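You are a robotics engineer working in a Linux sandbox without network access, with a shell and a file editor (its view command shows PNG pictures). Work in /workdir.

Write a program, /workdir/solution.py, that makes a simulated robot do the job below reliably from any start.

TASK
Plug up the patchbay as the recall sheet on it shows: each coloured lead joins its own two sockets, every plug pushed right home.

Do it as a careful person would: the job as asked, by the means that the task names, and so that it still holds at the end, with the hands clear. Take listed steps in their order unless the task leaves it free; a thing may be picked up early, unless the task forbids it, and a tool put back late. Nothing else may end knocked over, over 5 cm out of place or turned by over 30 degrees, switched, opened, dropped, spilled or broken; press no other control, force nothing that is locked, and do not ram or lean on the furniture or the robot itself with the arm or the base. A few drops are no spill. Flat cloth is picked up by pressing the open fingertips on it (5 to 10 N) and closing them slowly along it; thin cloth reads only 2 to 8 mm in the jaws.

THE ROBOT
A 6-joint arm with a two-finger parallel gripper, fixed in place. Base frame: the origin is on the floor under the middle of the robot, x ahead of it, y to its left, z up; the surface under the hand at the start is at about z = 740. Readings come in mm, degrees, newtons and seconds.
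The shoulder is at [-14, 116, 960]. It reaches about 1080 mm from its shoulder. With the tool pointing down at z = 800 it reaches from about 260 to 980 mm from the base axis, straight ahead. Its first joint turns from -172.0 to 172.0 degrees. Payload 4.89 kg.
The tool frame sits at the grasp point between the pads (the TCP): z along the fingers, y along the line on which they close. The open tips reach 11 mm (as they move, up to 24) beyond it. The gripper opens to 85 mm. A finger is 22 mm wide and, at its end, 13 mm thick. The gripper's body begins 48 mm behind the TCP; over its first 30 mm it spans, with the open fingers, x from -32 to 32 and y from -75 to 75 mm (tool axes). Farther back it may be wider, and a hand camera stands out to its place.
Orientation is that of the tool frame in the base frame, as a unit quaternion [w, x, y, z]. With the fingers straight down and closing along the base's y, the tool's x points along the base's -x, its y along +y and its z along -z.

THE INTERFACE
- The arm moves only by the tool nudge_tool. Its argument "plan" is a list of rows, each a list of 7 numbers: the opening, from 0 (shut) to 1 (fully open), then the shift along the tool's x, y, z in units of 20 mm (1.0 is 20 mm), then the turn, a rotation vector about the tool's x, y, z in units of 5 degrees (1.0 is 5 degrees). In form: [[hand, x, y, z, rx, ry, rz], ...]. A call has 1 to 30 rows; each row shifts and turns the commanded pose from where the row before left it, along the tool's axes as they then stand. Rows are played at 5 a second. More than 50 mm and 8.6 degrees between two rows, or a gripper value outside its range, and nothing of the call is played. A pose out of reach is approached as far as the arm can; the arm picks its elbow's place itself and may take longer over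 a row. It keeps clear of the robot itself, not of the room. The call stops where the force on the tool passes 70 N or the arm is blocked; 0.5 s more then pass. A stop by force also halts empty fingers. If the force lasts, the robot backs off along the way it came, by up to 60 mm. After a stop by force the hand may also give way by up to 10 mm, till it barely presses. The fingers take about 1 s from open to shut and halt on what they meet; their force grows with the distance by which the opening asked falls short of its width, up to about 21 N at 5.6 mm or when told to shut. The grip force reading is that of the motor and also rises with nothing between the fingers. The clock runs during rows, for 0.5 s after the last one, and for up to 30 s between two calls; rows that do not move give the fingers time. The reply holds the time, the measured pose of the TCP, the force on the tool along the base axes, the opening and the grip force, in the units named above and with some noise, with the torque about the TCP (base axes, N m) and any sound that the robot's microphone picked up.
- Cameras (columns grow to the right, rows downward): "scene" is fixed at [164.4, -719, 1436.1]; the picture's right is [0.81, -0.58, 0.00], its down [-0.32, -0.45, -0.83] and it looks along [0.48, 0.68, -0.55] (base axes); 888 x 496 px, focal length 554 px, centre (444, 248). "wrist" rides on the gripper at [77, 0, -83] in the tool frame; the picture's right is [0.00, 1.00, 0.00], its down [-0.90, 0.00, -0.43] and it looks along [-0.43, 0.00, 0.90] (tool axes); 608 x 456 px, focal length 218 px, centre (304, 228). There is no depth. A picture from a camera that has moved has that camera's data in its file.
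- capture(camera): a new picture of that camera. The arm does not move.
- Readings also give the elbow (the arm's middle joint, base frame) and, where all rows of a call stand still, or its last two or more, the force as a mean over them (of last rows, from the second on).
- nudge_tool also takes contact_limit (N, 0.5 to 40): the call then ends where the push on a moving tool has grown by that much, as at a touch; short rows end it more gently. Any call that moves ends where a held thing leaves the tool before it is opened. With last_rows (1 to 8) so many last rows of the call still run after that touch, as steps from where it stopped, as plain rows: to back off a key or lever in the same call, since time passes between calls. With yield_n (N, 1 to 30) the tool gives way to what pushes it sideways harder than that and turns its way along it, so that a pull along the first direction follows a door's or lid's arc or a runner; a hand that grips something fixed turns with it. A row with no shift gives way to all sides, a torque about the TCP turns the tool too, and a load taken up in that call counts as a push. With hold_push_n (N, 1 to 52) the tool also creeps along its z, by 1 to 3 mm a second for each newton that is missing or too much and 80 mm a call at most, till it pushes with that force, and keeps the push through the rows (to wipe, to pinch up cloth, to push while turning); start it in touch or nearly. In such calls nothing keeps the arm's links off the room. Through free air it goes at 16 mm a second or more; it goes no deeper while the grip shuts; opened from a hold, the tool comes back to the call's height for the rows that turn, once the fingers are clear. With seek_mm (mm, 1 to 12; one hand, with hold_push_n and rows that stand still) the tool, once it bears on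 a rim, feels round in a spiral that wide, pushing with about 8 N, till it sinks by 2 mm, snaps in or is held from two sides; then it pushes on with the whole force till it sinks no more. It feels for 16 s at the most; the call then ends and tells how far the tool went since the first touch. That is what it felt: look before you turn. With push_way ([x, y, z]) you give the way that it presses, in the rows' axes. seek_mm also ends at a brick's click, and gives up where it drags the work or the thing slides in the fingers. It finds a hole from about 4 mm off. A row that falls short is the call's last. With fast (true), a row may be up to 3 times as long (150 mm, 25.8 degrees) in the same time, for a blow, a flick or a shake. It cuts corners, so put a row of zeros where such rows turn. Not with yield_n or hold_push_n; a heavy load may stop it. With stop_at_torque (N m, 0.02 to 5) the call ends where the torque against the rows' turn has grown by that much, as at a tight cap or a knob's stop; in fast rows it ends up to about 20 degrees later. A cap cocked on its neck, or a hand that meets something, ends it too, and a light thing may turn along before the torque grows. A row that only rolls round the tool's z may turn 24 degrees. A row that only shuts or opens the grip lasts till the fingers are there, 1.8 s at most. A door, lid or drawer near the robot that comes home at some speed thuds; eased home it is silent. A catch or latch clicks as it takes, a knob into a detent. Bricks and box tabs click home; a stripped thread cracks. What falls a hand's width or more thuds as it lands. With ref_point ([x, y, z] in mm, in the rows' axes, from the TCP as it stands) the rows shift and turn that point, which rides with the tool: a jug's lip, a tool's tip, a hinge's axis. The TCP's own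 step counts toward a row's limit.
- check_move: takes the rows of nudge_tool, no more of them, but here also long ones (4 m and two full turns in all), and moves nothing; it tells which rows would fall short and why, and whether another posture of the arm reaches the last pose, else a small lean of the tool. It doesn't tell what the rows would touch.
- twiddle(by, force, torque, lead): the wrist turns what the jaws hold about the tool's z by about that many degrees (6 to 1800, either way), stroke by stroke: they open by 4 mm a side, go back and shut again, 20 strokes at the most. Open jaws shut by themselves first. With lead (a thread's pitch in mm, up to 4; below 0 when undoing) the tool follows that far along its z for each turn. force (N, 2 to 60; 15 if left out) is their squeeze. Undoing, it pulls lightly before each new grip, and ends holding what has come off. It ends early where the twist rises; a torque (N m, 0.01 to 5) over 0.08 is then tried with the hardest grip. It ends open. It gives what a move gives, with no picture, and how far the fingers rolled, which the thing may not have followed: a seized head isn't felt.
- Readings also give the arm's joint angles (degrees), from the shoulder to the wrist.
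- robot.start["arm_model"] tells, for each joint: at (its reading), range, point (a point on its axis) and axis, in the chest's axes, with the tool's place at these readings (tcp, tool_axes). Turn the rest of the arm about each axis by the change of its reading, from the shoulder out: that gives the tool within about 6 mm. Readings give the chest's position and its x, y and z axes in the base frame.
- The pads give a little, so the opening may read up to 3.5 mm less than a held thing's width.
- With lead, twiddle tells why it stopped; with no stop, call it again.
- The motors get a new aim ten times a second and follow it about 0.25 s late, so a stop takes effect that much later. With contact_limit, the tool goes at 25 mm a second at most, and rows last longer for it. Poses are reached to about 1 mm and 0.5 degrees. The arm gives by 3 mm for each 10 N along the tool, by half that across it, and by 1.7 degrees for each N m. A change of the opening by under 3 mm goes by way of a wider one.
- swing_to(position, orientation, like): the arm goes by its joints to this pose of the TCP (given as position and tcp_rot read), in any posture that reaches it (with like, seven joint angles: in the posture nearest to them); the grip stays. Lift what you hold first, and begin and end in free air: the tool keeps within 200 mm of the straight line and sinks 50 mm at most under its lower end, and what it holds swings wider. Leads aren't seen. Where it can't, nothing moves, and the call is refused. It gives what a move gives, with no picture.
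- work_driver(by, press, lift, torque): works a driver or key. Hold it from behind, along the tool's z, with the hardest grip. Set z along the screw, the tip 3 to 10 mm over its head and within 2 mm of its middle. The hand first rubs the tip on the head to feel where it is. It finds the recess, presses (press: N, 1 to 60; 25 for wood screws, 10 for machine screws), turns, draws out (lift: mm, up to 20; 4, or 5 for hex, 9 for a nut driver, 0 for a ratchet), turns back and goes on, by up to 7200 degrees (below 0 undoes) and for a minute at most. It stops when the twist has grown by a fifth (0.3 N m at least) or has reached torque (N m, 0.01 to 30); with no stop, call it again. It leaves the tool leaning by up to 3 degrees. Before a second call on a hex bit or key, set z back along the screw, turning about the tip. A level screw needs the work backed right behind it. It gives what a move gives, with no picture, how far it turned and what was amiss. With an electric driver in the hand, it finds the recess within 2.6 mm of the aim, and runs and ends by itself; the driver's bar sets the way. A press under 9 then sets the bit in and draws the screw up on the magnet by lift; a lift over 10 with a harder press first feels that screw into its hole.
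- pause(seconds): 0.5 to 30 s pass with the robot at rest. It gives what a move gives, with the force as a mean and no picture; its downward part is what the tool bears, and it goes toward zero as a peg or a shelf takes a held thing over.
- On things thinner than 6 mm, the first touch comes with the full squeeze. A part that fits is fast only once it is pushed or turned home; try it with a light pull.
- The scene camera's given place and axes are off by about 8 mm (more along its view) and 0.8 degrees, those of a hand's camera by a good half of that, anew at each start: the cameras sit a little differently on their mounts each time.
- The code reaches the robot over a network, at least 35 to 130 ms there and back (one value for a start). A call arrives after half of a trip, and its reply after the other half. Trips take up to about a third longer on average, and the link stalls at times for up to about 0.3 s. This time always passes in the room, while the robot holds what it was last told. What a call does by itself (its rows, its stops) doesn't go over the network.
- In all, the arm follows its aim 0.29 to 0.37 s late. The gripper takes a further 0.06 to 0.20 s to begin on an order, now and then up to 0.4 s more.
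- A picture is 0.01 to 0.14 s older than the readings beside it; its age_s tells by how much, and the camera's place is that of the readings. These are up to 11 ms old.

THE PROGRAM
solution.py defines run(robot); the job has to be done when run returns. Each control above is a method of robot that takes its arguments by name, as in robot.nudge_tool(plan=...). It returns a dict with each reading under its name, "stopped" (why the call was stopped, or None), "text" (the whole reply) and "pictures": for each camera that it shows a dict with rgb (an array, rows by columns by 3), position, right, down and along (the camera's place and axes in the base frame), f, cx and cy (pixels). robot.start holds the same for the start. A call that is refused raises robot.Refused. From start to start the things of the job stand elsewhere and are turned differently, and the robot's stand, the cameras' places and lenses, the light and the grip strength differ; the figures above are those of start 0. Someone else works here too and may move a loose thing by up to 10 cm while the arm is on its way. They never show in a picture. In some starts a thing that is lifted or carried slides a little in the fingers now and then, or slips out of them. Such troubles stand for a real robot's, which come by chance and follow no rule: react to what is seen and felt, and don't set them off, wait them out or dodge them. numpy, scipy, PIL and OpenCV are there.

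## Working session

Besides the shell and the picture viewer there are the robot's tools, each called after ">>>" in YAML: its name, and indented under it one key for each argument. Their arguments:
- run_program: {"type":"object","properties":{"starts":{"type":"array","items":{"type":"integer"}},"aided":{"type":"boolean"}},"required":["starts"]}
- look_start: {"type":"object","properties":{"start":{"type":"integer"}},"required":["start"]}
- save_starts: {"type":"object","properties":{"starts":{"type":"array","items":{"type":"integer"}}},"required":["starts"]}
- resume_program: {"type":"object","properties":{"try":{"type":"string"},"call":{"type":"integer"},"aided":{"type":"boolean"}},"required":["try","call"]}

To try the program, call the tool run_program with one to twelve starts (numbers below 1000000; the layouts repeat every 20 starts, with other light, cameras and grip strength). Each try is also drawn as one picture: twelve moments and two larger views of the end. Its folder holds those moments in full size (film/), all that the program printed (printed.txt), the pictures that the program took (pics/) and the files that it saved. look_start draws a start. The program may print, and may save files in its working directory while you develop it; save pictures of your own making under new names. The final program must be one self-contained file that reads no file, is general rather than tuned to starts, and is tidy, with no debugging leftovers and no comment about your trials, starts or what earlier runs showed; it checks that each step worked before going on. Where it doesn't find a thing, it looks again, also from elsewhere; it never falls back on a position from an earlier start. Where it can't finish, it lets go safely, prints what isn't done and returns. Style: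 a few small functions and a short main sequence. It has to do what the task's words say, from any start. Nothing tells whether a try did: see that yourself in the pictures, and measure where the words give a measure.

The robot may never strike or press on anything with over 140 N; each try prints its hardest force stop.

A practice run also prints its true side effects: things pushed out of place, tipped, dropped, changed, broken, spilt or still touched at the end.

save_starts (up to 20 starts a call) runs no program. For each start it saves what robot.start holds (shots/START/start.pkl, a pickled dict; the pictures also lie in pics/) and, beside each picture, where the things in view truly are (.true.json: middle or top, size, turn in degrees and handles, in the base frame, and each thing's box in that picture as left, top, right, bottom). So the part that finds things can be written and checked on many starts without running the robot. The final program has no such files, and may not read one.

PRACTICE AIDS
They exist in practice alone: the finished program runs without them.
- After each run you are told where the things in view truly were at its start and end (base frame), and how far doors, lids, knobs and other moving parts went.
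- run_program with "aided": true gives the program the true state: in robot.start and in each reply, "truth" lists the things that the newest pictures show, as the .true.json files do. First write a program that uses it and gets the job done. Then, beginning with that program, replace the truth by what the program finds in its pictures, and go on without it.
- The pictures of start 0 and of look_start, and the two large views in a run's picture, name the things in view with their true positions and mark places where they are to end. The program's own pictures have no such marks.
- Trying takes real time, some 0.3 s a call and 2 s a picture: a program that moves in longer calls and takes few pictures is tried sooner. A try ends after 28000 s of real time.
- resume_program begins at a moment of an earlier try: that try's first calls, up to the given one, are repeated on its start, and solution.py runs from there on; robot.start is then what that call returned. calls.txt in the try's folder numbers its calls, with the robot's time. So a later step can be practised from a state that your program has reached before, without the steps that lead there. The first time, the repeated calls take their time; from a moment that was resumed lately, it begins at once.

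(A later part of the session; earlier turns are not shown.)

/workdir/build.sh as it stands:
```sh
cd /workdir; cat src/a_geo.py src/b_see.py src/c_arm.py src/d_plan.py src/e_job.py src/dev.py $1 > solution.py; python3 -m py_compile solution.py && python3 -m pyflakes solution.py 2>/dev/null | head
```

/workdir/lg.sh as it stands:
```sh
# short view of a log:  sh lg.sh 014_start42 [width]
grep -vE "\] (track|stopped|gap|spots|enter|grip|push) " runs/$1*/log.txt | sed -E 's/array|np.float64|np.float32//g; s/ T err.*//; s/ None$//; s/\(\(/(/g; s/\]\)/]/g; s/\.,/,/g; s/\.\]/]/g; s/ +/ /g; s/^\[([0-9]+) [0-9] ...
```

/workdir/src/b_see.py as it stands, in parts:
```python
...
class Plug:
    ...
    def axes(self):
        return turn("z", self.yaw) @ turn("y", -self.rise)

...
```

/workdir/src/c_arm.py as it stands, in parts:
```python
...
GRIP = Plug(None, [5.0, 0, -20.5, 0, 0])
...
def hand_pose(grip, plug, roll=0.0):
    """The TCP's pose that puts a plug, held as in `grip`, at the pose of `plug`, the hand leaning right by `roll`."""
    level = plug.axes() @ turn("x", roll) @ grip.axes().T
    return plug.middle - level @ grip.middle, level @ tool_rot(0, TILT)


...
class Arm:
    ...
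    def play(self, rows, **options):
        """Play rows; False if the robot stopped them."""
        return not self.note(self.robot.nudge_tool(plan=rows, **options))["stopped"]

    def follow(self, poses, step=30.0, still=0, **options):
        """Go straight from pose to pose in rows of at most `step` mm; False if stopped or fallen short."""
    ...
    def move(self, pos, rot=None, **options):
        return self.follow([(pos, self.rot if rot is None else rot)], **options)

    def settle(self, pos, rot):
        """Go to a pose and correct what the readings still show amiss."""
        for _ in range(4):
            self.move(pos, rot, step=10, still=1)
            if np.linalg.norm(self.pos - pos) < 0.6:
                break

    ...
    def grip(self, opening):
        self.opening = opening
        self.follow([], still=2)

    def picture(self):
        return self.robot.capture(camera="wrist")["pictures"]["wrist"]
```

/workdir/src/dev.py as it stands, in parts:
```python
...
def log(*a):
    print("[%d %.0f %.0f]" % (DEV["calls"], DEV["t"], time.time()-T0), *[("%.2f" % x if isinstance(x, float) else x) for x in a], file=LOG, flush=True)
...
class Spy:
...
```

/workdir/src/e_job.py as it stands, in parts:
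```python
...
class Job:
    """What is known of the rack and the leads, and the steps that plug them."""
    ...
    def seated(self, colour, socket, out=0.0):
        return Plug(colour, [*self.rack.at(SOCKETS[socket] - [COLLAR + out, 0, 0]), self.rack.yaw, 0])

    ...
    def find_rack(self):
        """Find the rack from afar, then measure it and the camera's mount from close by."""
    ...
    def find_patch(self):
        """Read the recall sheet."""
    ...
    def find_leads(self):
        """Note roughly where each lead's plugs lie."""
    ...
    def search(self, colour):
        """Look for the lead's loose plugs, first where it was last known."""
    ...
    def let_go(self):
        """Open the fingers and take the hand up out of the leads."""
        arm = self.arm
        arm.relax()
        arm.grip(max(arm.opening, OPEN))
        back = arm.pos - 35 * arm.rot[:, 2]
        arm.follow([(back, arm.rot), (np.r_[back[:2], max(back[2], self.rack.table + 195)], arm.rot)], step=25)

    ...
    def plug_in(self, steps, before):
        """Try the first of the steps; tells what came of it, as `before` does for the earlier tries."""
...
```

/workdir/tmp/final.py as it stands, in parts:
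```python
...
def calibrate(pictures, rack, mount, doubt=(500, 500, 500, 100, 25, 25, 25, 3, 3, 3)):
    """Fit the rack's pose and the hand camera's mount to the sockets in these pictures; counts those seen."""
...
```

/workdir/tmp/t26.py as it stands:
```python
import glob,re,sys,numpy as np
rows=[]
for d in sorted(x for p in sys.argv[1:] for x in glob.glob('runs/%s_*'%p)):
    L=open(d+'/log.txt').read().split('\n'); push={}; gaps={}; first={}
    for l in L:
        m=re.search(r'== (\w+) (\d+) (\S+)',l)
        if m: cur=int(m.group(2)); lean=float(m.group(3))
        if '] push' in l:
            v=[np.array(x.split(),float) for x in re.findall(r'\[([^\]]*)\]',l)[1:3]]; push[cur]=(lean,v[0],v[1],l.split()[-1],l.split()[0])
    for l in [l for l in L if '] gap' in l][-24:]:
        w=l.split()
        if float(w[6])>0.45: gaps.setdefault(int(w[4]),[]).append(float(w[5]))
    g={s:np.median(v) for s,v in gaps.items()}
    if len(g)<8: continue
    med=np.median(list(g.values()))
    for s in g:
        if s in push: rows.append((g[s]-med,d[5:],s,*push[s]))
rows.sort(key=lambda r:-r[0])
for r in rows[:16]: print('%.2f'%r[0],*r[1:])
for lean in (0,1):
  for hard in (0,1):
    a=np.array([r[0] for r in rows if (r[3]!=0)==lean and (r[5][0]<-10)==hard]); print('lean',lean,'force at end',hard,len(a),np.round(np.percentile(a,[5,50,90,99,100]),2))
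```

```bash
cd /workdir; python3 tmp/t26.py 030 | tail -12; grep -B8 -A8 "STOP.*force" runs/030_start313/log.txt | grep -v "\] gap" | sed -E 's/array|np.float64|np.float32//g' | cut -c1-150; grep -A1 -h "\] stopped" runs/030_start311/log.txt | grep -v "^--" | cut -c1-80 | head -24; grep "\] track" runs/030_start311/log.txt | cut -d']' -f2 | tr -d '\n' | sed 's/track//g; s/  */ /g'
```

```text
0.63 030_start311 10 38.0 [ 2.5 -0.1  0.1] [-25.4   3.9  10.9] 1 [144
0.58 030_start306 1 0.0 [-0.5  0.5 -0.3] [-16.7   1.4   0.8] 1 [105
0.56 030_start310 1 0.0 [-1.5  0.5  0.9] [-15.2  -1.    4.2] 1 [114
0.42 030_start312 1 0.0 [-0.8 -0.6  0.2] [-15.6   1.7   4.9] 1 [106
0.42 030_start313 3 0.0 [ 1.  -0.3  0.6] [-20.7  -0.4   2.7] 1 [241
0.41 030_start304 8 0.0 [ 1.3  0.7 -0. ] [-16.6   1.5   2.4] 1 [78
0.41 030_start311 2 0.0 [-0.5  0.1  0.7] [-22.5   1.4   5.2] 1 [56
0.37 030_start306 3 0.0 [-0.   0.5  0.9] [-18.    2.6   3.4] 1 [222
0.36 030_start311 3 0.0 [ 0.3 -0.1  1.7] [-20.1   2.5   1.7] 1 [252
0.36 030_start310 3 0.0 [0.2 0.5 0. ] [-18.    0.2   2.2] 1 [247
0.34 030_start306 2 0.0 [-0.9  0.6 -0.2] [-17.6   1.5   5.3] 1 [61
0.34 030_start304 2 0.0 [1.4 0.2 0.4] [-12.8   0.4   4. ] 1 [54
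[110 228 441] search (-56, 310) [(([-53., 286.,   7.]), 20, 0.99, (4.0)), (([-60., 333.,   7.]), 20, 0.97, (4.0))]
[110 228 441] spots {1: ((0.21462142), (-220, (255.0))), -1: ((10.569924), (-220, (-85.0)))} -> ((3.774104126291988), (-220, (255.0)))
[112 232 445] fit (([-53.1, 285.9,   7.7]), ([19.5, -0.1]), (0.9696969696969697))
[114 237 449] down [-0.7 -0.3 -1.5] [-0.5  0.4 -0.2] 18.00
[116 240 452] shut 13.90 [  5.9   0.  -19.    0.    0.2] [ 0.7 -0.4  0.5]
[122 257 485] track [669.9 -65.3 740.   -9.5]
[122 257 485] grip [  5.9   0.  -19.    0.    0.2] [  5.5   0.  -19.2  -0.    2.9] 0.73 13.90 None
[127 265 512] enter [-20.2  -0.6   0.3] [-0.7 -0.8 -0.8]
[128 270 525]    STOP stopped in row 19: the force on the tool passed its limit at 70 N (the read
[128 270 525] stopped [ 2.3 -2.   2.2] [ 7.9 -2.9 -1.2]
[129 272 530] push [ 3.1 -1.7  1.9] [-31.2   5.6   9.2] 1
[132 276 538] == red 0 0.00 []
[134 279 542] search (-220, 255) [(([-215.,  254.,    7.]), 76, 0.97, (3.0))]
[134 279 542] spots {0: (0, None)} -> ((2.6584456837156907), None)
[136 284 547] fit (([-216.3,  254.3,    8.3]), ([76.4, -1.3]), (0.9242424242424242))
[138 289 552] down [-0.   0.  -1.7] [ 0.  -0.1 -0.6] 18.00
[140 292 555] shut 14.00 [  5.7  -0.  -18.6   0.    0.2] [ 0.  -0.6  0.5]
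[98 205 419] stopped [-0.2  0.   0.5] [-0.6 -0.1  0.8]
[99 206 424] push [0.  0.2 0.7] [-19.8   2.4   4.5] 1
[143 292 569] stopped [1.4 0.1 0.2] [-0.5 -0.6  0.2]
[144 294 575] push [ 2.5 -0.1  0.1] [-25.4   3.9  10.9] 1
[162 336 670] stopped [ 0.2 -0.2  0.6] [-1.   0.8  0.1]
[163 338 675] push [ 0.4 -0.2  0.7] [-13.7   0.5   5. ] 1
[188 388 774] stopped [1.1 0.3 0. ] [0.8 0.5 0.5]
[189 389 778] push [1.3 0.3 0.2] [-13.8   1.5   5. ] 1
[278 575 1195] stopped [ 1.1  0.1 -0.2] [-8.8  3.5 -1.4]
[279 577 1207] push [ 4.8 -1.1  0.4] [-12.2  -2.   -1.5] 1
 [ 648.1 -133.1 739.3 -3.6 [ 648. -133.2 739.3 -3.6 [ 648.3 -132.9 739.3 -3.5 [ 647.9 -133.1 739.3 -3.5 [ 647.9 -132.9 739.3 -3.6 [ 648. -132.9 739.3 -3.6 [ 648. -133.2 739.3 -3.6 [ 648.1 -133. 739.3 -3.5 [ 647.7 -133. 739.3 -3.6 [ 648. -133.1 739.3 -3.6 [ 647.6 -133. 739.3 -3.6 [ 649.8 -135.1 739.3 -3.6 [ 650. -134.8 739.3 -3.4 [ 649.6 -134.8 739.3 -3.4 [ 648.8 -135.1 739.3 -3.5 [ 649.2 -134.9 739.3 -3.5Traceback (most recent call last):
  File "/workdir/tmp/t26.py", line 22, in <module>
    a=np.array([r[0] for r in rows if (r[3]!=0)==lean and (r[5][0]<-10)==hard]); print('lean',lean,'force at end',hard,len(a),np.round(np.percentile(a,[5,50,90,99,100]),2))
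                                                                                                                                       ~~~~~~~~~~~~~^^^^^^^^^^^^^^^^^^^^
    return _quantile_unchecked(
        a, q, axis, out, overwrite_input, method, keepdims, weights)
    return _ureduce(a,
                    func=_quantile_ureduce_func,
    ...<5 lines>...
                    overwrite_input=overwrite_input,
                    method=method)
    r = func(a, **kwargs)
    result = _quantile(arr,
                       quantiles=q,
    ...<2 lines>...
                       out=out,
                       weights=wgt)
    slices_having_nans = np.isnan(arr[-1, ...])
                                  ~~~^^^^^^^^^
IndexError: index -1 is out of bounds for axis 0 with size 0
```

```bash
cd /workdir; grep -n "^128 " runs/030_start313/calls.txt | cut -c1-300; cat > tmp/t27.py <<'E'
import glob,re,sys,numpy as np
np.set_printoptions(precision=1,suppress=True)
for d in sorted(x for p in sys.argv[1:] for x in glob.glob('runs/%s_*'%p)):
    L=open(d+'/log.txt').read().split('\n'); out=''; last=None; tr=None
    for l in L:
        m=re.search(r'== (\w+) (\d+) (\S+)',l)
        if m: cur=int(m.group(2)); lean=float(m.group(3)); st=''
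        v=[np.array(x.split(),float) for x in re.findall(r'\[([^\]]*)\]',l)[1:3]] if re.search(r'\] (push|stopped|track|grip|enter)',l) else None
        if '] track' in l:
            if last is not None and tr is not None and (last[0] or np.abs(v[0]-tr)[:2].max()>1): print(d[-3:],last[1],'rack',(v[0]-tr)[[0,1,3]])
            tr=v[0]; last=None
        if '] grip' in l: g=v[1][[0,2,4]]
        if '] enter' in l: en=v[1]
        if '] stopped' in l: st='stop %s %s'%(v[0],v[1])
        if '] push' in l: last=(lean,'%2d %3d g%s F%s %s push %s %s'%(cur,lean,g,en,st,v[0],v[1]))
E
python3 tmp/t27.py 030 | sed 's/  */ /g'
```

```text
128:128 269.9 s nudge_tool
304 10 38 g[ 5. -19.9 4.8] F[-3.2 1.9 1.4] push [0.4 0. 0.2] [-19.5 1.2 1.2] rack [-0.5 0.2 0. ]
304 13 38 g[ 5.2 -20. 0.3] F[-1.1 1.1 1.4] stop [ 3.3 0.5 -0.1] [ 4.7 -0.8 -2.2] push [ 5.2 -0.1 0.5] [ 3.5 -2.1 -4.4] rack [ 1.9 -1.3 0.1]
304 15 38 g[ 4.3 -20.4 -0.2] F[-0.6 1.1 0.1] push [2.1 0.2 0. ] [-14.6 0.9 2. ] rack [0. 0. 0.]
306 10 38 g[ 6. -20.6 -0.2] F[-0.3 3.7 2.2] push [ 0.1 0.5 -0.3] [-18.5 4.8 3.9] rack [ 0.3 -0.1 0. ]
306 13 38 g[ 4. -19.6 0.3] F[-0.4 2.7 -0.6] stop [0.3 0.3 0.4] [-1.5 0.5 0.2] push [0.4 0.1 0.5] [-18.9 3.5 1.9] rack [0.4 0.2 0. ]
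306 15 38 g[ 6. -19.8 1.3] F[-1.9 3.1 0.8] push [0.3 0.5 0.4] [-21.7 7.7 3.7] rack [ 0.4 -0.1 0.1]
310 10 38 g[ 4.6 -19.4 -1.6] F[-2.3 -0.5 1.9] push [ 1.6 -0.7 0.5] [-15.3 -0.7 2.9] rack [0.4 0.1 0. ]
310 13 38 g[ 4.6 -19.1 0.1] F[-0.2 0.3 -2. ] stop [ 1.5 0.5 -0.1] [-1. 0.8 -0.5] push [ 1.8 0.5 -0.3] [-26.1 2.5 8.4] rack [1.1 0.8 0. ]
310 15 38 g[ 4.4 -20.1 1.5] F[-2.1 4.1 0.9] push [ 1. 0.5 -0.2] [-20.8 1.7 4.4] rack [0.8 0.8 0. ]
311 10 38 g[ 5. -19.9 0.2] F[-0.3 0. 0.6] stop [1.4 0.1 0.2] [-0.5 -0.6 0.2] push [ 2.5 -0.1 0.1] [-25.4 3.9 10.9] rack [0.1 0. 0. ]
311 13 38 g[ 5.7 -19.9 1.6] F[ 0.2 1.5 -0.8] stop [ 1.1 0.1 -0.2] [-8.8 3.5 -1.4] push [ 4.8 -1.1 0.4] [-12.2 -2. -1.5] rack [ 2.2 -2.1 0. ]
311 15 38 g[ 6.5 -20.2 1.1] F[-0.1 -0.3 -0.1] push [ 1.9 0.2 -0.1] [-15. 0.1 1.8] rack [0.4 0.2 0. ]
312 10 38 g[ 4.6 -20.9 6.8] F[-1.8 -0.2 -4.4] stop [ 0.7 -0.6 -0.4] [-2.1 1.1 0. ] push [ 0.9 -0.8 -0.4] [-16.8 2. 3.2] rack [-0.3 0.2 0. ]
312 13 38 g[ 4.7 -20.6 1.2] F[-0.6 -3.4 -0.8] stop [ 1.2 -0.4 0.1] [ 1.5 -1.9 0.5] push [ 1.3 -0. -0.4] [-8.3 0. 1.8] rack [ 0.3 -0.3 0. ]
312 15 38 g[ 5.1 -18.8 1.4] F[-2.8 -2.2 -1. ] stop [-0.4 -0.3 0.2] [-1.4 -1. 0.2] push [-0.2 -0.4 0.4] [-13.4 0.6 2. ] rack [0.1 0.2 0. ]
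313 10 38 g[ 5.5 -19.2 2.9] F[-0.7 -0.8 -0.8] stop [ 2.3 -2. 2.2] [ 7.9 -2.9 -1.2] push [ 3.1 -1.7 1.9] [-31.2 5.6 9.2] rack [1. 0.2 0. ]
313 13 38 g[ 5.3 -19.8 1.4] F[-0.9 -1.3 -1.3] push [1.4 0.1 0.3] [-21. 0.9 0.2] rack [0.4 0.4 0. ]
313 15 38 g[ 4.4 -19.7 1.6] F[-3.2 -1.2 -0.7] push [ 2.6 -0.4 -0.1] [-17.9 0.1 0.9] rack [0. 0.5 0. ]
```

```bash
cd /workdir; for n in 304 311; do grep -A14 "== purple 13" runs/030_start$n/log.txt | grep -E "track|grip|enter|STOP|stopped|push|HEARD|SHORT" | cut -c1-150; done; ls runs/030_start304/film; cat runs/030_start304/calls.txt | sed -n 1,4p; grep -c . runs/030_start304/printed.txt
```

```text
[266 555 1188] track [ 876.4 -176.1  739.4    1.3]
[266 555 1188] grip [  5.1   0.  -20.2  -0.   -0. ] [  5.2   0.  -20.   -0.    0.3] 0.93 14.10 None
[268 560 1205] enter [-20.4   0.4  -0.6] [-1.1  1.1  1.4]
[269 564 1224] stopped [ 3.3  0.5 -0.1] [ 4.7 -0.8 -2.2]
[270 566 1232] push [ 5.2 -0.1  0.5] [ 3.5 -2.1 -4.4] 1
[272 563 1159] track [ 647.6 -133.   739.3   -3.6]
[272 563 1159] grip [  5.4   0.  -20.1   0.    0.2] [  5.7   0.  -19.9  -0.    1.6] 0.87 14.10 None
[277 571 1182] enter [-19.5  -0.   -0.5] [ 0.2  1.5 -0.8]
[278 575 1195] stopped [ 1.1  0.1 -0.2] [-8.8  3.5 -1.4]
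[279 577 1207] push [ 4.8 -1.1  0.4] [-12.2  -2.   -1.5] 1
00_0s.png
01_44s.png
02_70s.png
03_112s.png
04_163s.png
05_207s.png
06_289s.png
07_358s.png
08_498s.png
09_691s.png
10_769s.png
11_861s.png
1 2.1 s nudge_tool
2 2.2 s capture
3 7.9 s nudge_tool
4 7.9 s capture
2
```

```bash
cd /workdir; cat > tmp/x1.py <<'E'

def run(robot):
    job = Job(Spy(robot)); arm = job.arm
    job.find_rack()
    for socket, lean in ((13, 38), (10, 38), (10, -38)):
        arm.opening = 14
        pose = lambda out: hand_pose(GRIP, job.seated("red", socket, out), lean)
        pos, rot = pose(48)
        arm.follow([(pos + job.rack.axes @ [-18, -0.6 * lean, 93], rot), (pos, rot)], step=20, still=1)
        arm.settle(*pose(12))
        for k in range(8):
            arm.play([[14/85, *(arm.rot.T @ job.rack.inward * 2 / 20).tolist(), 0, 0, 0]] + [[14/85,0,0,0,0,0,0]] * 2)
            print(socket, lean, -10 + 2 * k, job.rack.axes.T @ (arm.pos - pose(0)[0]), arm.force)
        r = arm.robot.capture(camera="scene"); print(r.get("joint angles"), r.get("joint_angles"), r.get("elbow"))
        arm.move(*pose(48), step=10, still=1)
        job.rack = calibrate([arm.picture()], job.rack, job.mount, [4, 4, 0.01, 0.5] + [0.01] * 6)[0]; print(job.rack.pose)
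        job.let_go()
E
sh build.sh tmp/x1.py
```

```text
(no output)
```

>>> run_program:
  starts: [304]
  aided: true

```text
start 304: the program ran to its end; ended at 84 s after 59 calls; force stops 0; side effects: none; picture: runs/031_start304/film.png
truly, at the start (base frame, mm): green patch lead middle [712.0, 128.0, 743.0]; green jack plug middle [823.0, 201.0, 747.0], turned -66.0 degrees; green jack plug middle [856.0, 167.0, 747.0], turned -66.0 degrees; red patch lead middle [615.0, 32.0, 743.0]; red jack plug middle [749.0, 95.0, 747.0], turned -70.0 degrees; red jack plug middle [744.0, 56.0, 747.0], turned -71.0 degrees; white patch lead middle [668.0, -34.0, 743.0]; white jack plug middle [795.0, 5.0, 747.0], turned -83.0 degrees; white jack plug middle [816.0, -37.0, 747.0], turned -83.0 degrees; yellow patch lead middle [612.0, -155.0, 744.0]; yellow jack plug middle [745.0, -87.0, 747.0], turned -71.0 degrees; yellow jack plug middle [742.0, -134.0, 747.0], turned -72.0 degrees; blue patch lead middle [630.0, -195.0, 745.0]; blue jack plug middle [762.0, -182.0, 747.0], turned -91.0 degrees; blue jack plug middle [775.0, -220.0, 747.0], turned -92.0 degrees; pink patch lead middle [655.0, -299.0, 743.0]
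truly, at the end (base frame, mm): green patch lead middle [712.0, 128.0, 743.0]; green jack plug middle [823.0, 201.0, 747.0], turned -66.0 degrees; green jack plug middle [856.0, 167.0, 747.0], turned -66.0 degrees; red patch lead middle [615.0, 32.0, 743.0]; red jack plug middle [749.0, 95.0, 747.0], turned -70.0 degrees; red jack plug middle [744.0, 56.0, 747.0], turned -71.0 degrees; white patch lead middle [668.0, -34.0, 743.0]; white jack plug middle [795.0, 5.0, 747.0], turned -83.0 degrees; white jack plug middle [816.0, -37.0, 747.0], turned -83.0 degrees; yellow patch lead middle [612.0, -155.0, 744.0]; yellow jack plug middle [745.0, -87.0, 747.0], turned -71.0 degrees; yellow jack plug middle [742.0, -134.0, 747.0], turned -72.0 degrees; blue patch lead middle [630.0, -195.0, 745.0]; blue jack plug middle [762.0, -182.0, 747.0], turned -91.0 degrees; blue jack plug middle [775.0, -220.0, 747.0], turned -92.0 degrees; pink patch lead middle [655.0, -299.0, 743.0]
13 38 -10 [-10.1  -0.9  -0.3] [0.1 0.9 0.3]
13 38 -8 [-7.9  0.1 -0. ] [-0.7  0.   0.6]
13 38 -6 [-5.6 -0.6 -0. ] [-0.2 -0.7 -0.8]
13 38 -4 [-3.2 -0.1 -0. ] [ 0.   0.3 -0.3]
13 38 -2 [-2.  -0.   0.1] [ 0.1 -0.2  0.3]
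13 38 0 [ 0.5 -0.3 -0.1] [ 0.1 -0.1  0.5]
13 38 2 [ 2.  -0.2 -0.5] [ 0.4 -0.1 -0.5]
13 38 4 [ 4.  -0.2  0.1] [-1.3 -0.8  0.6]
None None None
[ 876.2 -176.3  739.6    1.3]
10 38 -10 [-10.7   0.5  -0.1] [ 0.1 -1.1  0.6]
10 38 -8 [-8.4 -0.2 -0.1] [ 0.2 -0.3  0.9]
10 38 -6 [-6.   0.5 -0.1] [-0.1 -0.5  0.1]
10 38 -4 [-4.1 -0.3 -0. ] [0.4 0.4 0.3]
10 38 -2 [-1.7  0.4 -0.2] [-0.8 -0.3 -0.4]
10 38 0 [-0.2  0.2 -0.3] [-0.1  0.7  0.3]
10 38 2 [ 2.3  0.4 -0. ] [-0.3  0.9 -0.4]
10 38 4 [3.5 0.3 0.2] [-1.2 -0.6  0.6]
None None None
[ 875.9 -176.3  739.6    1.3]
10 -38 -10 [-10.7  -0.1  -0.1] [-0.2  0.3  0.1]
10 -38 -8 [-7.8  0.1 -0.2] [0.3 0.6 0.2]
10 -38 -6 [-6.4  0.3 -0.2] [-0.2  0.6 -0.6]
10 -38 -4 [-4.1 -0.4 -0. ] [0.3 0.2 0.2]
10 -38 -2 [-2.1  0.1 -0. ] [0.6 0.3 0.2]
10 -38 0 [-0.6  0.2 -0. ] [-0.2  0.8  0.1]
10 -38 2 [ 1.8  0.2 -0. ] [1.3 0.4 0.2]
10 -38 4 [3.2 0.1 0.3] [-1.   0.3  0.1]
None None None
[ 876.4 -176.4  739.6    1.3]
```

```bash
cd /workdir; cat > tmp/x2.py <<'E'

_push = Job.push_home
def push_home(self, grip, socket, lean, snaps):
    arm, inward = self.arm, self.rack.inward
    home = hand_pose(grip, self.seated(grip.colour, socket), lean)[0]
    arm.move(arm.pos + ((home - arm.pos) @ inward - 7) * inward, step=1.5, contact_limit=15, still=1)
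    out = []
    for k in range(18):
        s0 = arm.snaps
        ok = arm.play([[0, *(arm.rot.T @ inward * 1 / 20).tolist(), 0, 0, 0]] + [[0, 0, 0, 0, 0, 0, 0]] * 2)
        out.append("%.1f:%.0f%s%s" % ((arm.pos - home) @ inward, -arm.force @ inward, "*" * (arm.snaps > s0), "" if ok else "!"))
        if arm.snaps > snaps and -arm.force @ inward > 14 or -arm.force @ inward > 35:
            break
    log("STEPS", socket, lean, " ".join(out))
    return arm.snaps > snaps or _push(self, grip, socket, lean, snaps)
Job.push_home = push_home
E
sh build.sh tmp/x2.py
```

```text
(no output)
```

>>> run_program:
  starts: [313]
  aided: true

```text
start 313: the program ran to its end; ended at 1314 s after 698 calls; force stops 0; side effects: none; picture: runs/032_start313/film.png
truly, at the start (base frame, mm): green patch lead middle [569.0, 418.0, 743.0]; green jack plug middle [702.0, 388.0, 747.0], turned -129.0 degrees; green jack plug middle [686.0, 343.0, 747.0], turned -129.0 degrees; red patch lead middle [545.0, 208.0, 743.0]; red jack plug middle [677.0, 276.0, 747.0], turned -71.0 degrees; red jack plug middle [676.0, 229.0, 747.0], turned -71.0 degrees; white patch lead middle [388.0, 97.0, 743.0]; white jack plug middle [516.0, 130.0, 747.0], turned -86.0 degrees; white jack plug middle [536.0, 87.0, 747.0], turned -86.0 degrees; yellow patch lead middle [382.0, 31.0, 743.0]; yellow jack plug middle [530.0, 40.0, 747.0], turned -95.0 degrees; yellow jack plug middle [511.0, -3.0, 747.0], turned -95.0 degrees; blue patch lead middle [424.0, -72.0, 743.0]; blue jack plug middle [555.0, -52.0, 747.0], turned -91.0 degrees; blue jack plug middle [571.0, -96.0, 747.0], turned -91.0 degrees; pink patch lead middle [396.0, -213.0, 743.0]
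truly, at the end (base frame, mm): green patch lead middle [564.0, 80.0, 792.0]; green jack plug middle [687.0, 77.0, 852.0], turned -100.0 degrees; green jack plug middle [691.0, 102.0, 802.0], turned -99.0 degrees; red patch lead middle [556.0, 89.0, 794.0]; red jack plug middle [696.0, 128.0, 852.0], turned -99.0 degrees; red jack plug middle [672.0, 0.0, 802.0], turned -100.0 degrees; white patch lead middle [548.0, 55.0, 810.0]; white jack plug middle [678.0, 25.0, 852.0], turned -100.0 degrees; white jack plug middle [683.0, 51.0, 802.0], turned -99.0 degrees; yellow patch lead middle [539.0, -29.0, 796.0]; yellow jack plug middle [657.0, -103.0, 802.0], turned 80.0 degrees; yellow jack plug middle [670.0, -26.0, 852.0], turned 80.0 degrees; blue patch lead middle [529.0, -124.0, 804.0]; blue jack plug middle [640.0, -205.0, 802.0], turned -100.0 degrees; blue jack plug middle [660.0, -77.0, 852.0], turned -99.0 degrees; pink patch lead middle [531.0, -83.0, 788.0]
plugged 16 tries {12: ['pulled', 'home'], 14: ['pulled', 'home']}
plugged 16 tries {}
plugged 16 tries {}
Not plugged right home: red
```

```bash
cd /workdir; grep -h STEPS runs/032_start313/log.txt | cut -d']' -f2; grep "\] track" runs/032_start313/log.txt | cut -d']' -f2 | tr -d '\n' | sed 's/track//g; s/  */ /g'
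```

```text
 STEPS 9 0.00 -7.8:9 -7.8:9 -6.2:10 -5.3:9 -3.8:9 -2.6:9 -2.6:8 -0.9:9* 0.2:10 0.4:10 0.5:15
 STEPS 2 0.00 -9.1:10 -7.5:9 -6.7:10 -5.1:9 -5.1:9 -3.7:9 -2.2:7 -1.2:10* -0.2:9 -0.1:12 -0.1:15
 STEPS 8 0.00 -9.6:12 -9.4:11 -7.2:10 -5.6:11 -5.6:10 -3.9:11 -2.6:10 -1.1:11 -0.6:11* -0.0:9 0.8:14 0.9:16
 STEPS 1 0.00 -8.0:10 -6.9:9 -6.2:9 -5.7:10 -4.8:9 -3.4:10 -1.3:9* -0.6:9 -0.1:11 -0.1:12 0.2:16
 STEPS 10 38.00 -9.9:11 -7.8:10 -7.5:10 -6.3:9 -5.0:9 -4.5:10 -1.6:15 -0.6:5* -0.2:7 -0.2:7 0.4:37
 STEPS 0 0.00 -8.1:9 -6.5:10 -6.3:9 -4.7:7 -4.0:9 -3.5:10 -2.5:10 -1.7:10* -1.2:9 -0.3:10 -0.3:13 -0.1:15
 STEPS 11 0.00 -8.6:8 -7.7:9 -6.9:9 -6.9:10 -6.0:11 -4.1:8 -4.0:9 -2.0:9 -1.4:10 -1.2:9 0.1:9 0.3:10 1.6:10 3.0:10* 3.5:10 4.2:10 4.4:14 4.5:16
 STEPS 12 0.00 -9.5:10 -7.5:8 -7.1:9 -5.6:9 -4.2:10 -4.2:10 -2.5:9 -1.1:9 -1.1:9 0.3:9* 1.0:9 1.1:13 1.1:13 1.1:16
 STEPS 3 0.00 -7.6:9 -6.0:9 -6.0:9 -4.7:9 -3.1:9 -2.5:9 -1.7:8* -0.9:9 -0.8:9 -0.1:13 -0.1:15
 STEPS 5 0.00 -9.9:0 -9.9:3 -9.9:3 -9.9:7 -9.8:9 -9.5:11 -8.6:12 -8.5:11 -6.0:10 -5.5:9 -4.2:11 -2.5:12* -2.5:10 -1.3:12 -1.2:14 -1.1:16
 STEPS 13 38.00 -10.1:14 -8.8:16 -7.5:14 -6.7:13 -5.6:13 -4.2:10 -3.1:11 -1.4:12 -1.3:11 0.1:11* 1.7:7 2.3:23
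 STEPS 14 0.00 -9.5:12 -7.7:9 -7.2:11 -5.5:11 -5.5:11 -3.3:12 -2.5:10 -1.5:12 -0.5:11* 0.4:12 0.7:13 0.7:14 0.9:17
 STEPS 4 0.00 -9.6:20 -8.6:19 -8.4:20 -6.4:16 -4.4:14 -2.8:14 -1.2:13 -1.1:13 -0.6:15 0.3:14 1.5:15*
 STEPS 7 0.00 -10.3:13 -8.5:10 -7.5:11 -6.6:10 -5.6:11 -4.9:11 -3.6:9 -2.4:10 -1.3:10* -0.6:9 -0.2:13 0.4:16
 STEPS 15 38.00 -10.0:13 -8.2:8 -6.9:8 -6.1:8 -5.1:9 -4.9:9 -3.3:9 -2.6:9 -1.9:9 -0.6:9* 0.5:10 0.7:12 0.7:14
 STEPS 6 0.00 -8.0:11 -7.4:14 -6.1:12 -5.1:12 -3.9:11 -3.8:12 -2.2:10* -1.0:13 -1.0:13 -0.9:15
 [670.7 -65.3 739.9 -9.5 [670.3 -64.7 739.9 -9.5 [670.5 -64.8 739.9 -9.4 [670.6 -65.2 739.9 -9.5 [670.5 -65.4 739.9 -9.5 [670.6 -65.2 739.9 -9.5 [669.9 -64.5 739.9 -9.4 [670. -64.9 739.9 -9.5 [670.3 -64.8 739.9 -9.5 [670.1 -64.7 739.9 -9.5 [670.2 -65.3 739.9 -9.5 [670.3 -64.8 739.9 -9.5 [670. -64.4 739.9 -9.5 [670.7 -65. 739.9 -9.5 [669.8 -65.4 739.9 -9.5 [670.3 -65. 739.9 -9.4
```

```bash
cd /workdir; grep "gap 10\|gap 13" runs/032_start313/log.txt | tail -6; cat > tmp/x3.py <<'E'

def run(robot):
    job = Job(Spy(robot)); arm = job.arm
    job.find_rack(); job.find_patch(); job.find_leads()
    for steps in ((("white", 9, 0.0), ("white", 2, 0.0)), (("white", 2, 0.0),)):
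        print(job.plug_in(steps, [])); job.let_go()
    for socket, lean in ((10, 38), (10, 33), (10, 44)):
        arm.opening = 14
        pose = lambda out: hand_pose(GRIP, job.seated("red", socket, out), lean)
        pos, rot = pose(48)
        arm.follow([(pos + job.rack.axes @ [-18, -0.6 * lean, 93], rot), (pos, rot)], step=20, still=1)
        arm.settle(*pose(32)); out = []
        for k in range(18):
            arm.play([[14/85, *(arm.rot.T @ job.rack.inward * 2 / 20).tolist(), 0, 0, 0]] + [[14/85,0,0,0,0,0,0]] * 2)
            out.append("%.1f:%s" % ((arm.pos - pose(0)[0]) @ job.rack.inward, (job.rack.axes.T @ arm.force).round().astype(int)))
            if np.linalg.norm(arm.force) > 15: break
        print(socket, lean, *out)
        arm.robot.capture(camera="scene"); arm.picture()
        arm.move(*pose(48), step=10, still=1)
        job.let_go()
E
sh build.sh tmp/x3.py
```

```text
[689 1294 2798] gap 13 -0.02 0.60
[691 1297 2803] gap 10 1.93 1.00
[693 1302 2809] gap 13 0.16 1.00
[695 1306 2815] gap 10 2.54 0.87
[695 1306 2816] gap 13 0.12 0.60
[697 1310 2821] gap 10 2.37 1.00
```

>>> run_program:
  starts: [313]
  aided: true

```text
start 313: the program ran to its end; ended at 241 s after 144 calls; force stops 0; side effects: none; picture: runs/033_start313/film.png
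truly, at the start (base frame, mm): green patch lead middle [569.0, 418.0, 743.0]; green jack plug middle [702.0, 388.0, 747.0], turned -129.0 degrees; green jack plug middle [686.0, 343.0, 747.0], turned -129.0 degrees; red patch lead middle [545.0, 208.0, 743.0]; red jack plug middle [677.0, 276.0, 747.0], turned -71.0 degrees; red jack plug middle [676.0, 229.0, 747.0], turned -71.0 degrees; white patch lead middle [388.0, 97.0, 743.0]; white jack plug middle [516.0, 130.0, 747.0], turned -86.0 degrees; white jack plug middle [536.0, 87.0, 747.0], turned -86.0 degrees; yellow patch lead middle [382.0, 31.0, 743.0]; yellow jack plug middle [530.0, 40.0, 747.0], turned -95.0 degrees; yellow jack plug middle [511.0, -3.0, 747.0], turned -95.0 degrees; blue patch lead middle [424.0, -72.0, 743.0]; blue jack plug middle [555.0, -52.0, 747.0], turned -91.0 degrees; blue jack plug middle [571.0, -96.0, 747.0], turned -91.0 degrees; pink patch lead middle [396.0, -213.0, 743.0]
truly, at the end (base frame, mm): green patch lead middle [569.0, 418.0, 743.0]; green jack plug middle [702.0, 388.0, 747.0], turned -129.0 degrees; green jack plug middle [686.0, 343.0, 747.0], turned -129.0 degrees; red patch lead middle [545.0, 208.0, 743.0]; red jack plug middle [677.0, 276.0, 747.0], turned -71.0 degrees; red jack plug middle [676.0, 229.0, 747.0], turned -71.0 degrees; white patch lead middle [548.0, 56.0, 811.0]; white jack plug middle [678.0, 26.0, 852.0], turned -100.0 degrees; white jack plug middle [682.0, 51.0, 802.0], turned -99.0 degrees; yellow patch lead middle [382.0, 31.0, 743.0]; yellow jack plug middle [530.0, 40.0, 747.0], turned -93.0 degrees; yellow jack plug middle [511.0, -3.0, 747.0], turned -95.0 degrees; blue patch lead middle [424.0, -72.0, 743.0]; blue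 jack plug middle [555.0, -52.0, 747.0], turned -91.0 degrees; blue jack plug middle [571.0, -96.0, 747.0], turned -91.0 degrees; pink patch lead middle [396.0, -213.0, 743.0]
home
home
10 38 -30.1:[0 1 0] -27.8:[ 1 -1 -1] -25.0:[0 1 0] -23.6:[0 1 0] -21.5:[0 0 0] -20.8:[ 1 -1  0] -17.4:[0 0 0] -15.9:[1 1 0] -12.9:[0 1 0] -10.6:[0 0 0] -9.4:[0 1 1] -7.1:[ 0 -1  0] -4.3:[ 0 -1  0] -2.3:[1 0 1] -0.3:[0 0 0] 1.9:[0 0 0] 4.3:[-2  2  0] 4.6:[-5  1 -2]
10 33 -29.8:[0 0 0] -28.2:[0 0 0] -26.1:[0 0 0] -24.6:[-1  0 -1] -23.6:[ 0  0 -1] -20.6:[0 0 0] -18.2:[0 0 0] -16.0:[0 0 1] -14.7:[ 0  0 -1] -12.5:[ 0  0 -1] -10.1:[ 0 -1  0] -9.1:[-2  0  0] -6.8:[-2 -1  0] -5.9:[-2 -1  0] -1.8:[-2 -2  0] -0.4:[-1 -1 -2] 1.6:[-2 -3  0] 3.8:[-2 -3 -1]
10 44 -29.8:[0 0 0] -28.2:[1 1 0] -26.7:[-1 -1  0] -23.9:[-1  0  0] -22.3:[0 0 1] -20.0:[ 0  0 -1] -18.4:[ 0 -1  0] -16.5:[0 0 0] -14.2:[1 0 1] -13.4:[0 0 0] -11.8:[0 0 0] -9.5:[-1  0  0] -7.6:[0 0 0] -4.9:[0 0 0] -2.4:[0 0 0] 0.7:[1 0 0] 2.3:[ 0  1 -1] 3.2:[-1  0  0]
```

```bash
cd /workdir && ls && wc -l src/*.py && cat build.sh && cat src/a_geo.py
```

```text
__pycache__
base.py
build.sh
ends.py
final.py
lg.sh
main.py
mkresume.py
mont.py
pics
pm.py
rep.sh
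runs
shots
solution.py
src
src_old1
src_old2
src_old3
src_old4
src_old5
src_old6
start0
tmp
tries.py
  139 src/a_geo.py
  246 src/b_see.py
  118 src/c_arm.py
   44 src/d_plan.py
   34 src/dev.py
  551 src/e_job.py
 1132 total
cd /workdir; cat src/a_geo.py src/b_see.py src/c_arm.py src/d_plan.py src/e_job.py src/dev.py $1 > solution.py; python3 -m py_compile solution.py && python3 -m pyflakes solution.py 2>/dev/null | head
"""Plug up the patchbay as its recall sheet shows.

The hand camera finds the rack and reads the sheet. Then, socket by socket, the hand takes a plug by its barrel, sees
how it sits in the fingers and pushes it in until it snaps home. A lead that lies under others is drawn clear first.
Lengths are in mm, angles in degrees and forces in N.
"""
from functools import cache
from itertools import pairwise, takewhile

import cv2
import numpy as np
from scipy import ndimage
from scipy.optimize import least_squares, linear_sum_assignment
from scipy.spatial.transform import Rotation

UP = np.array([0.0, 0.0, 1.0])

# The patchbay: two staggered rows of eight sockets, each row beside a light label strip.
PITCH, ROW_GAP, LOW_ROW = 52.0, 50.0, 62.5
SOCKETS = np.array([[0.0, PITCH * (3.75 - i - 0.5 * low), LOW_ROW + ROW_GAP * (1 - low)]
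                    for low in (0, 1) for i in range(8)])


def turn(axis, degrees):
    return Rotation.from_euler(axis, degrees, degrees=True).as_matrix()


def wrap(degrees):
    return (degrees + 180) % 360 - 180


def patch_of(xs, ys):
    """The points of a level grid, as offsets."""
    return np.array([(x, y, 0) for x in xs for y in ys], float)


def tool_rot(yaw, tilt):
    """The tool heading `yaw`, its fingers swung forward from straight down by `tilt`."""
    return turn("z", yaw) @ turn("y", -tilt) @ np.diag([-1.0, 1.0, -1.0])


class View:
    """A picture with its camera; `mount` corrects the camera's given place and axes."""

    def __init__(self, picture, mount=np.zeros(6)):
        self.picture, self.rgb, self.f = picture, picture["rgb"], picture["f"]
        axes = np.column_stack([picture[k] for k in ("right", "down", "along")])
        self.eye = picture["position"] + axes @ mount[:3]
        self.axes = axes @ Rotation.from_rotvec(mount[3:], degrees=True).as_matrix()
        self.centre = np.array([picture["cx"], picture["cy"]]) - 0.5
        self.yaw = np.degrees(np.arctan2(-axes[0, 0], axes[1, 0]))

    def pixel(self, points):
        q = (points - self.eye) @ self.axes
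        return self.centre + self.f * q[..., :2] / np.maximum(q[..., 2:], 1e-3)

    def sample(self, image, points):
        uv = self.pixel(points).astype(np.float32)
        return cv2.remap(image, uv[..., 0], uv[..., 1], cv2.INTER_LINEAR)

    def grey(self):
        return self.rgb.astype(np.float32).mean(axis=2)


class Rack:
    """The rack's frame: origin on the table under the middle of the sockets, x into the panel."""

    def __init__(self, pose):
        self.pose, self.origin, self.yaw = np.array(pose), np.array(pose[:3]), pose[3]
        self.axes = turn("z", self.yaw)
        self.inward, self.table = self.axes[:, 0], pose[2]

    def at(self, local):
        return self.origin + np.asarray(local, float) @ self.axes.T

    def local(self, point):
        return (point - self.origin) @ self.axes


def spot_rack(view, table):
    """Search the table for the two light strips on the dark panel; gives the rack and its contrast."""
    along = np.linspace(-215, 215, 15)
    strips = (LOW_ROW - 14.6, LOW_ROW + ROW_GAP + 14.6)
    light = [(y, z) for y in np.r_[along, [-218, 218] * 3] for z in strips]
    dark = [(y, z) for y in along for z in (30, 75, 100, 142)] + [(y, z) for y in [-229, 229] * 3 for z in strips]
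    y, z = np.array(light + dark).T
    grey = cv2.GaussianBlur(view.grey(), (0, 0), 0.7)

    def best(xs, ys, yaws):
        found = []
        for yaw in yaws:
            places = np.stack(np.meshgrid(xs, ys, [table]), -1).reshape(-1, 1, 3)
            seen = np.minimum(view.sample(grey, places + np.column_stack([0 * y, y, z]) @ turn("z", yaw).T), 130)
            score = seen[:, :len(light)].mean(1) - seen[:, len(light):].mean(1)
            found.append((score.max(), *places[score.argmax(), 0], yaw))
        return max(found)

    _, x0, y0, _, yaw = best(np.arange(450, 1100, 8), np.arange(-450, 451, 15), np.arange(-30, 31, 3))
    near = np.arange(-20, 21)
    score, *pose = best(x0 + near, y0 + 2 * near, yaw + near[::2] / 5)
    return Rack(pose), score


def nut_pattern(step):
    """A socket's hexagonal nut with its dark hole, and the part of it that is compared."""
    y, z = np.meshgrid(*[np.arange(-8, 8.01, step)] * 2)
    flats = np.max([abs(y * np.cos(a) + z * np.sin(a)) for a in np.radians([30, 90, 150])], axis=0)
    nut = cv2.GaussianBlur(((flats < 6.4) & (np.hypot(y, z) > 3.5)).astype(np.float32), (0, 0), 0.5 / step)
    return nut, ((abs(z) < 5.5) & (abs(y) < 8)).astype(np.float32)


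def find_nuts(view, rack, reach):
    """The pixels of the empty sockets seen within `reach` mm of where the rack has them."""
    step, grey, found = 0.25, np.sqrt(view.grey()), {}
    nut, mask = nut_pattern(step)
    y, z = np.meshgrid(*[np.arange(-8 - reach, 8.01 + reach, step)] * 2)
    for i, socket in enumerate(SOCKETS):
        points = rack.at(socket + np.stack([0 * y, y, z], -1))
        fit = cv2.matchTemplate(view.sample(grey, points), nut, cv2.TM_CCOEFF_NORMED, mask=mask)
        fit = np.nan_to_num(fit, posinf=0, neginf=0)
        row, col = np.unravel_index(fit.argmax(), fit.shape)
        if fit.max() > 0.75 and 0 < min(row, col) and max(row, col) < len(fit) - 1:
            found[i] = view.pixel(points[row + len(nut) // 2, col + len(nut) // 2])
    return found


def calibrate(pictures, rack, mount, doubt=(500, 500, 500, 100, 25, 25, 25, 3, 3, 3)):
    """Fit the rack's pose and the hand camera's mount to the sockets in these pictures; counts those seen."""
    x = guess = np.r_[rack.pose, mount]
    for reach in (10, 4):
        nuts = [find_nuts(View(p, x[4:]), Rack(x[:4]), reach) for p in pictures]

        def misses(x):
            places = Rack(x[:4]).at(SOCKETS)
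            off = [View(p, x[4:]).pixel(places[list(n)]) - list(n.values()) for p, n in zip(pictures, nuts) if n]
            return np.concatenate([*map(np.ravel, off), (x - guess) / doubt])

        x = least_squares(misses, x, loss="soft_l1", f_scale=0.3).x
    return Rack(x[:4]), x[4:], min(map(len, nuts))
```

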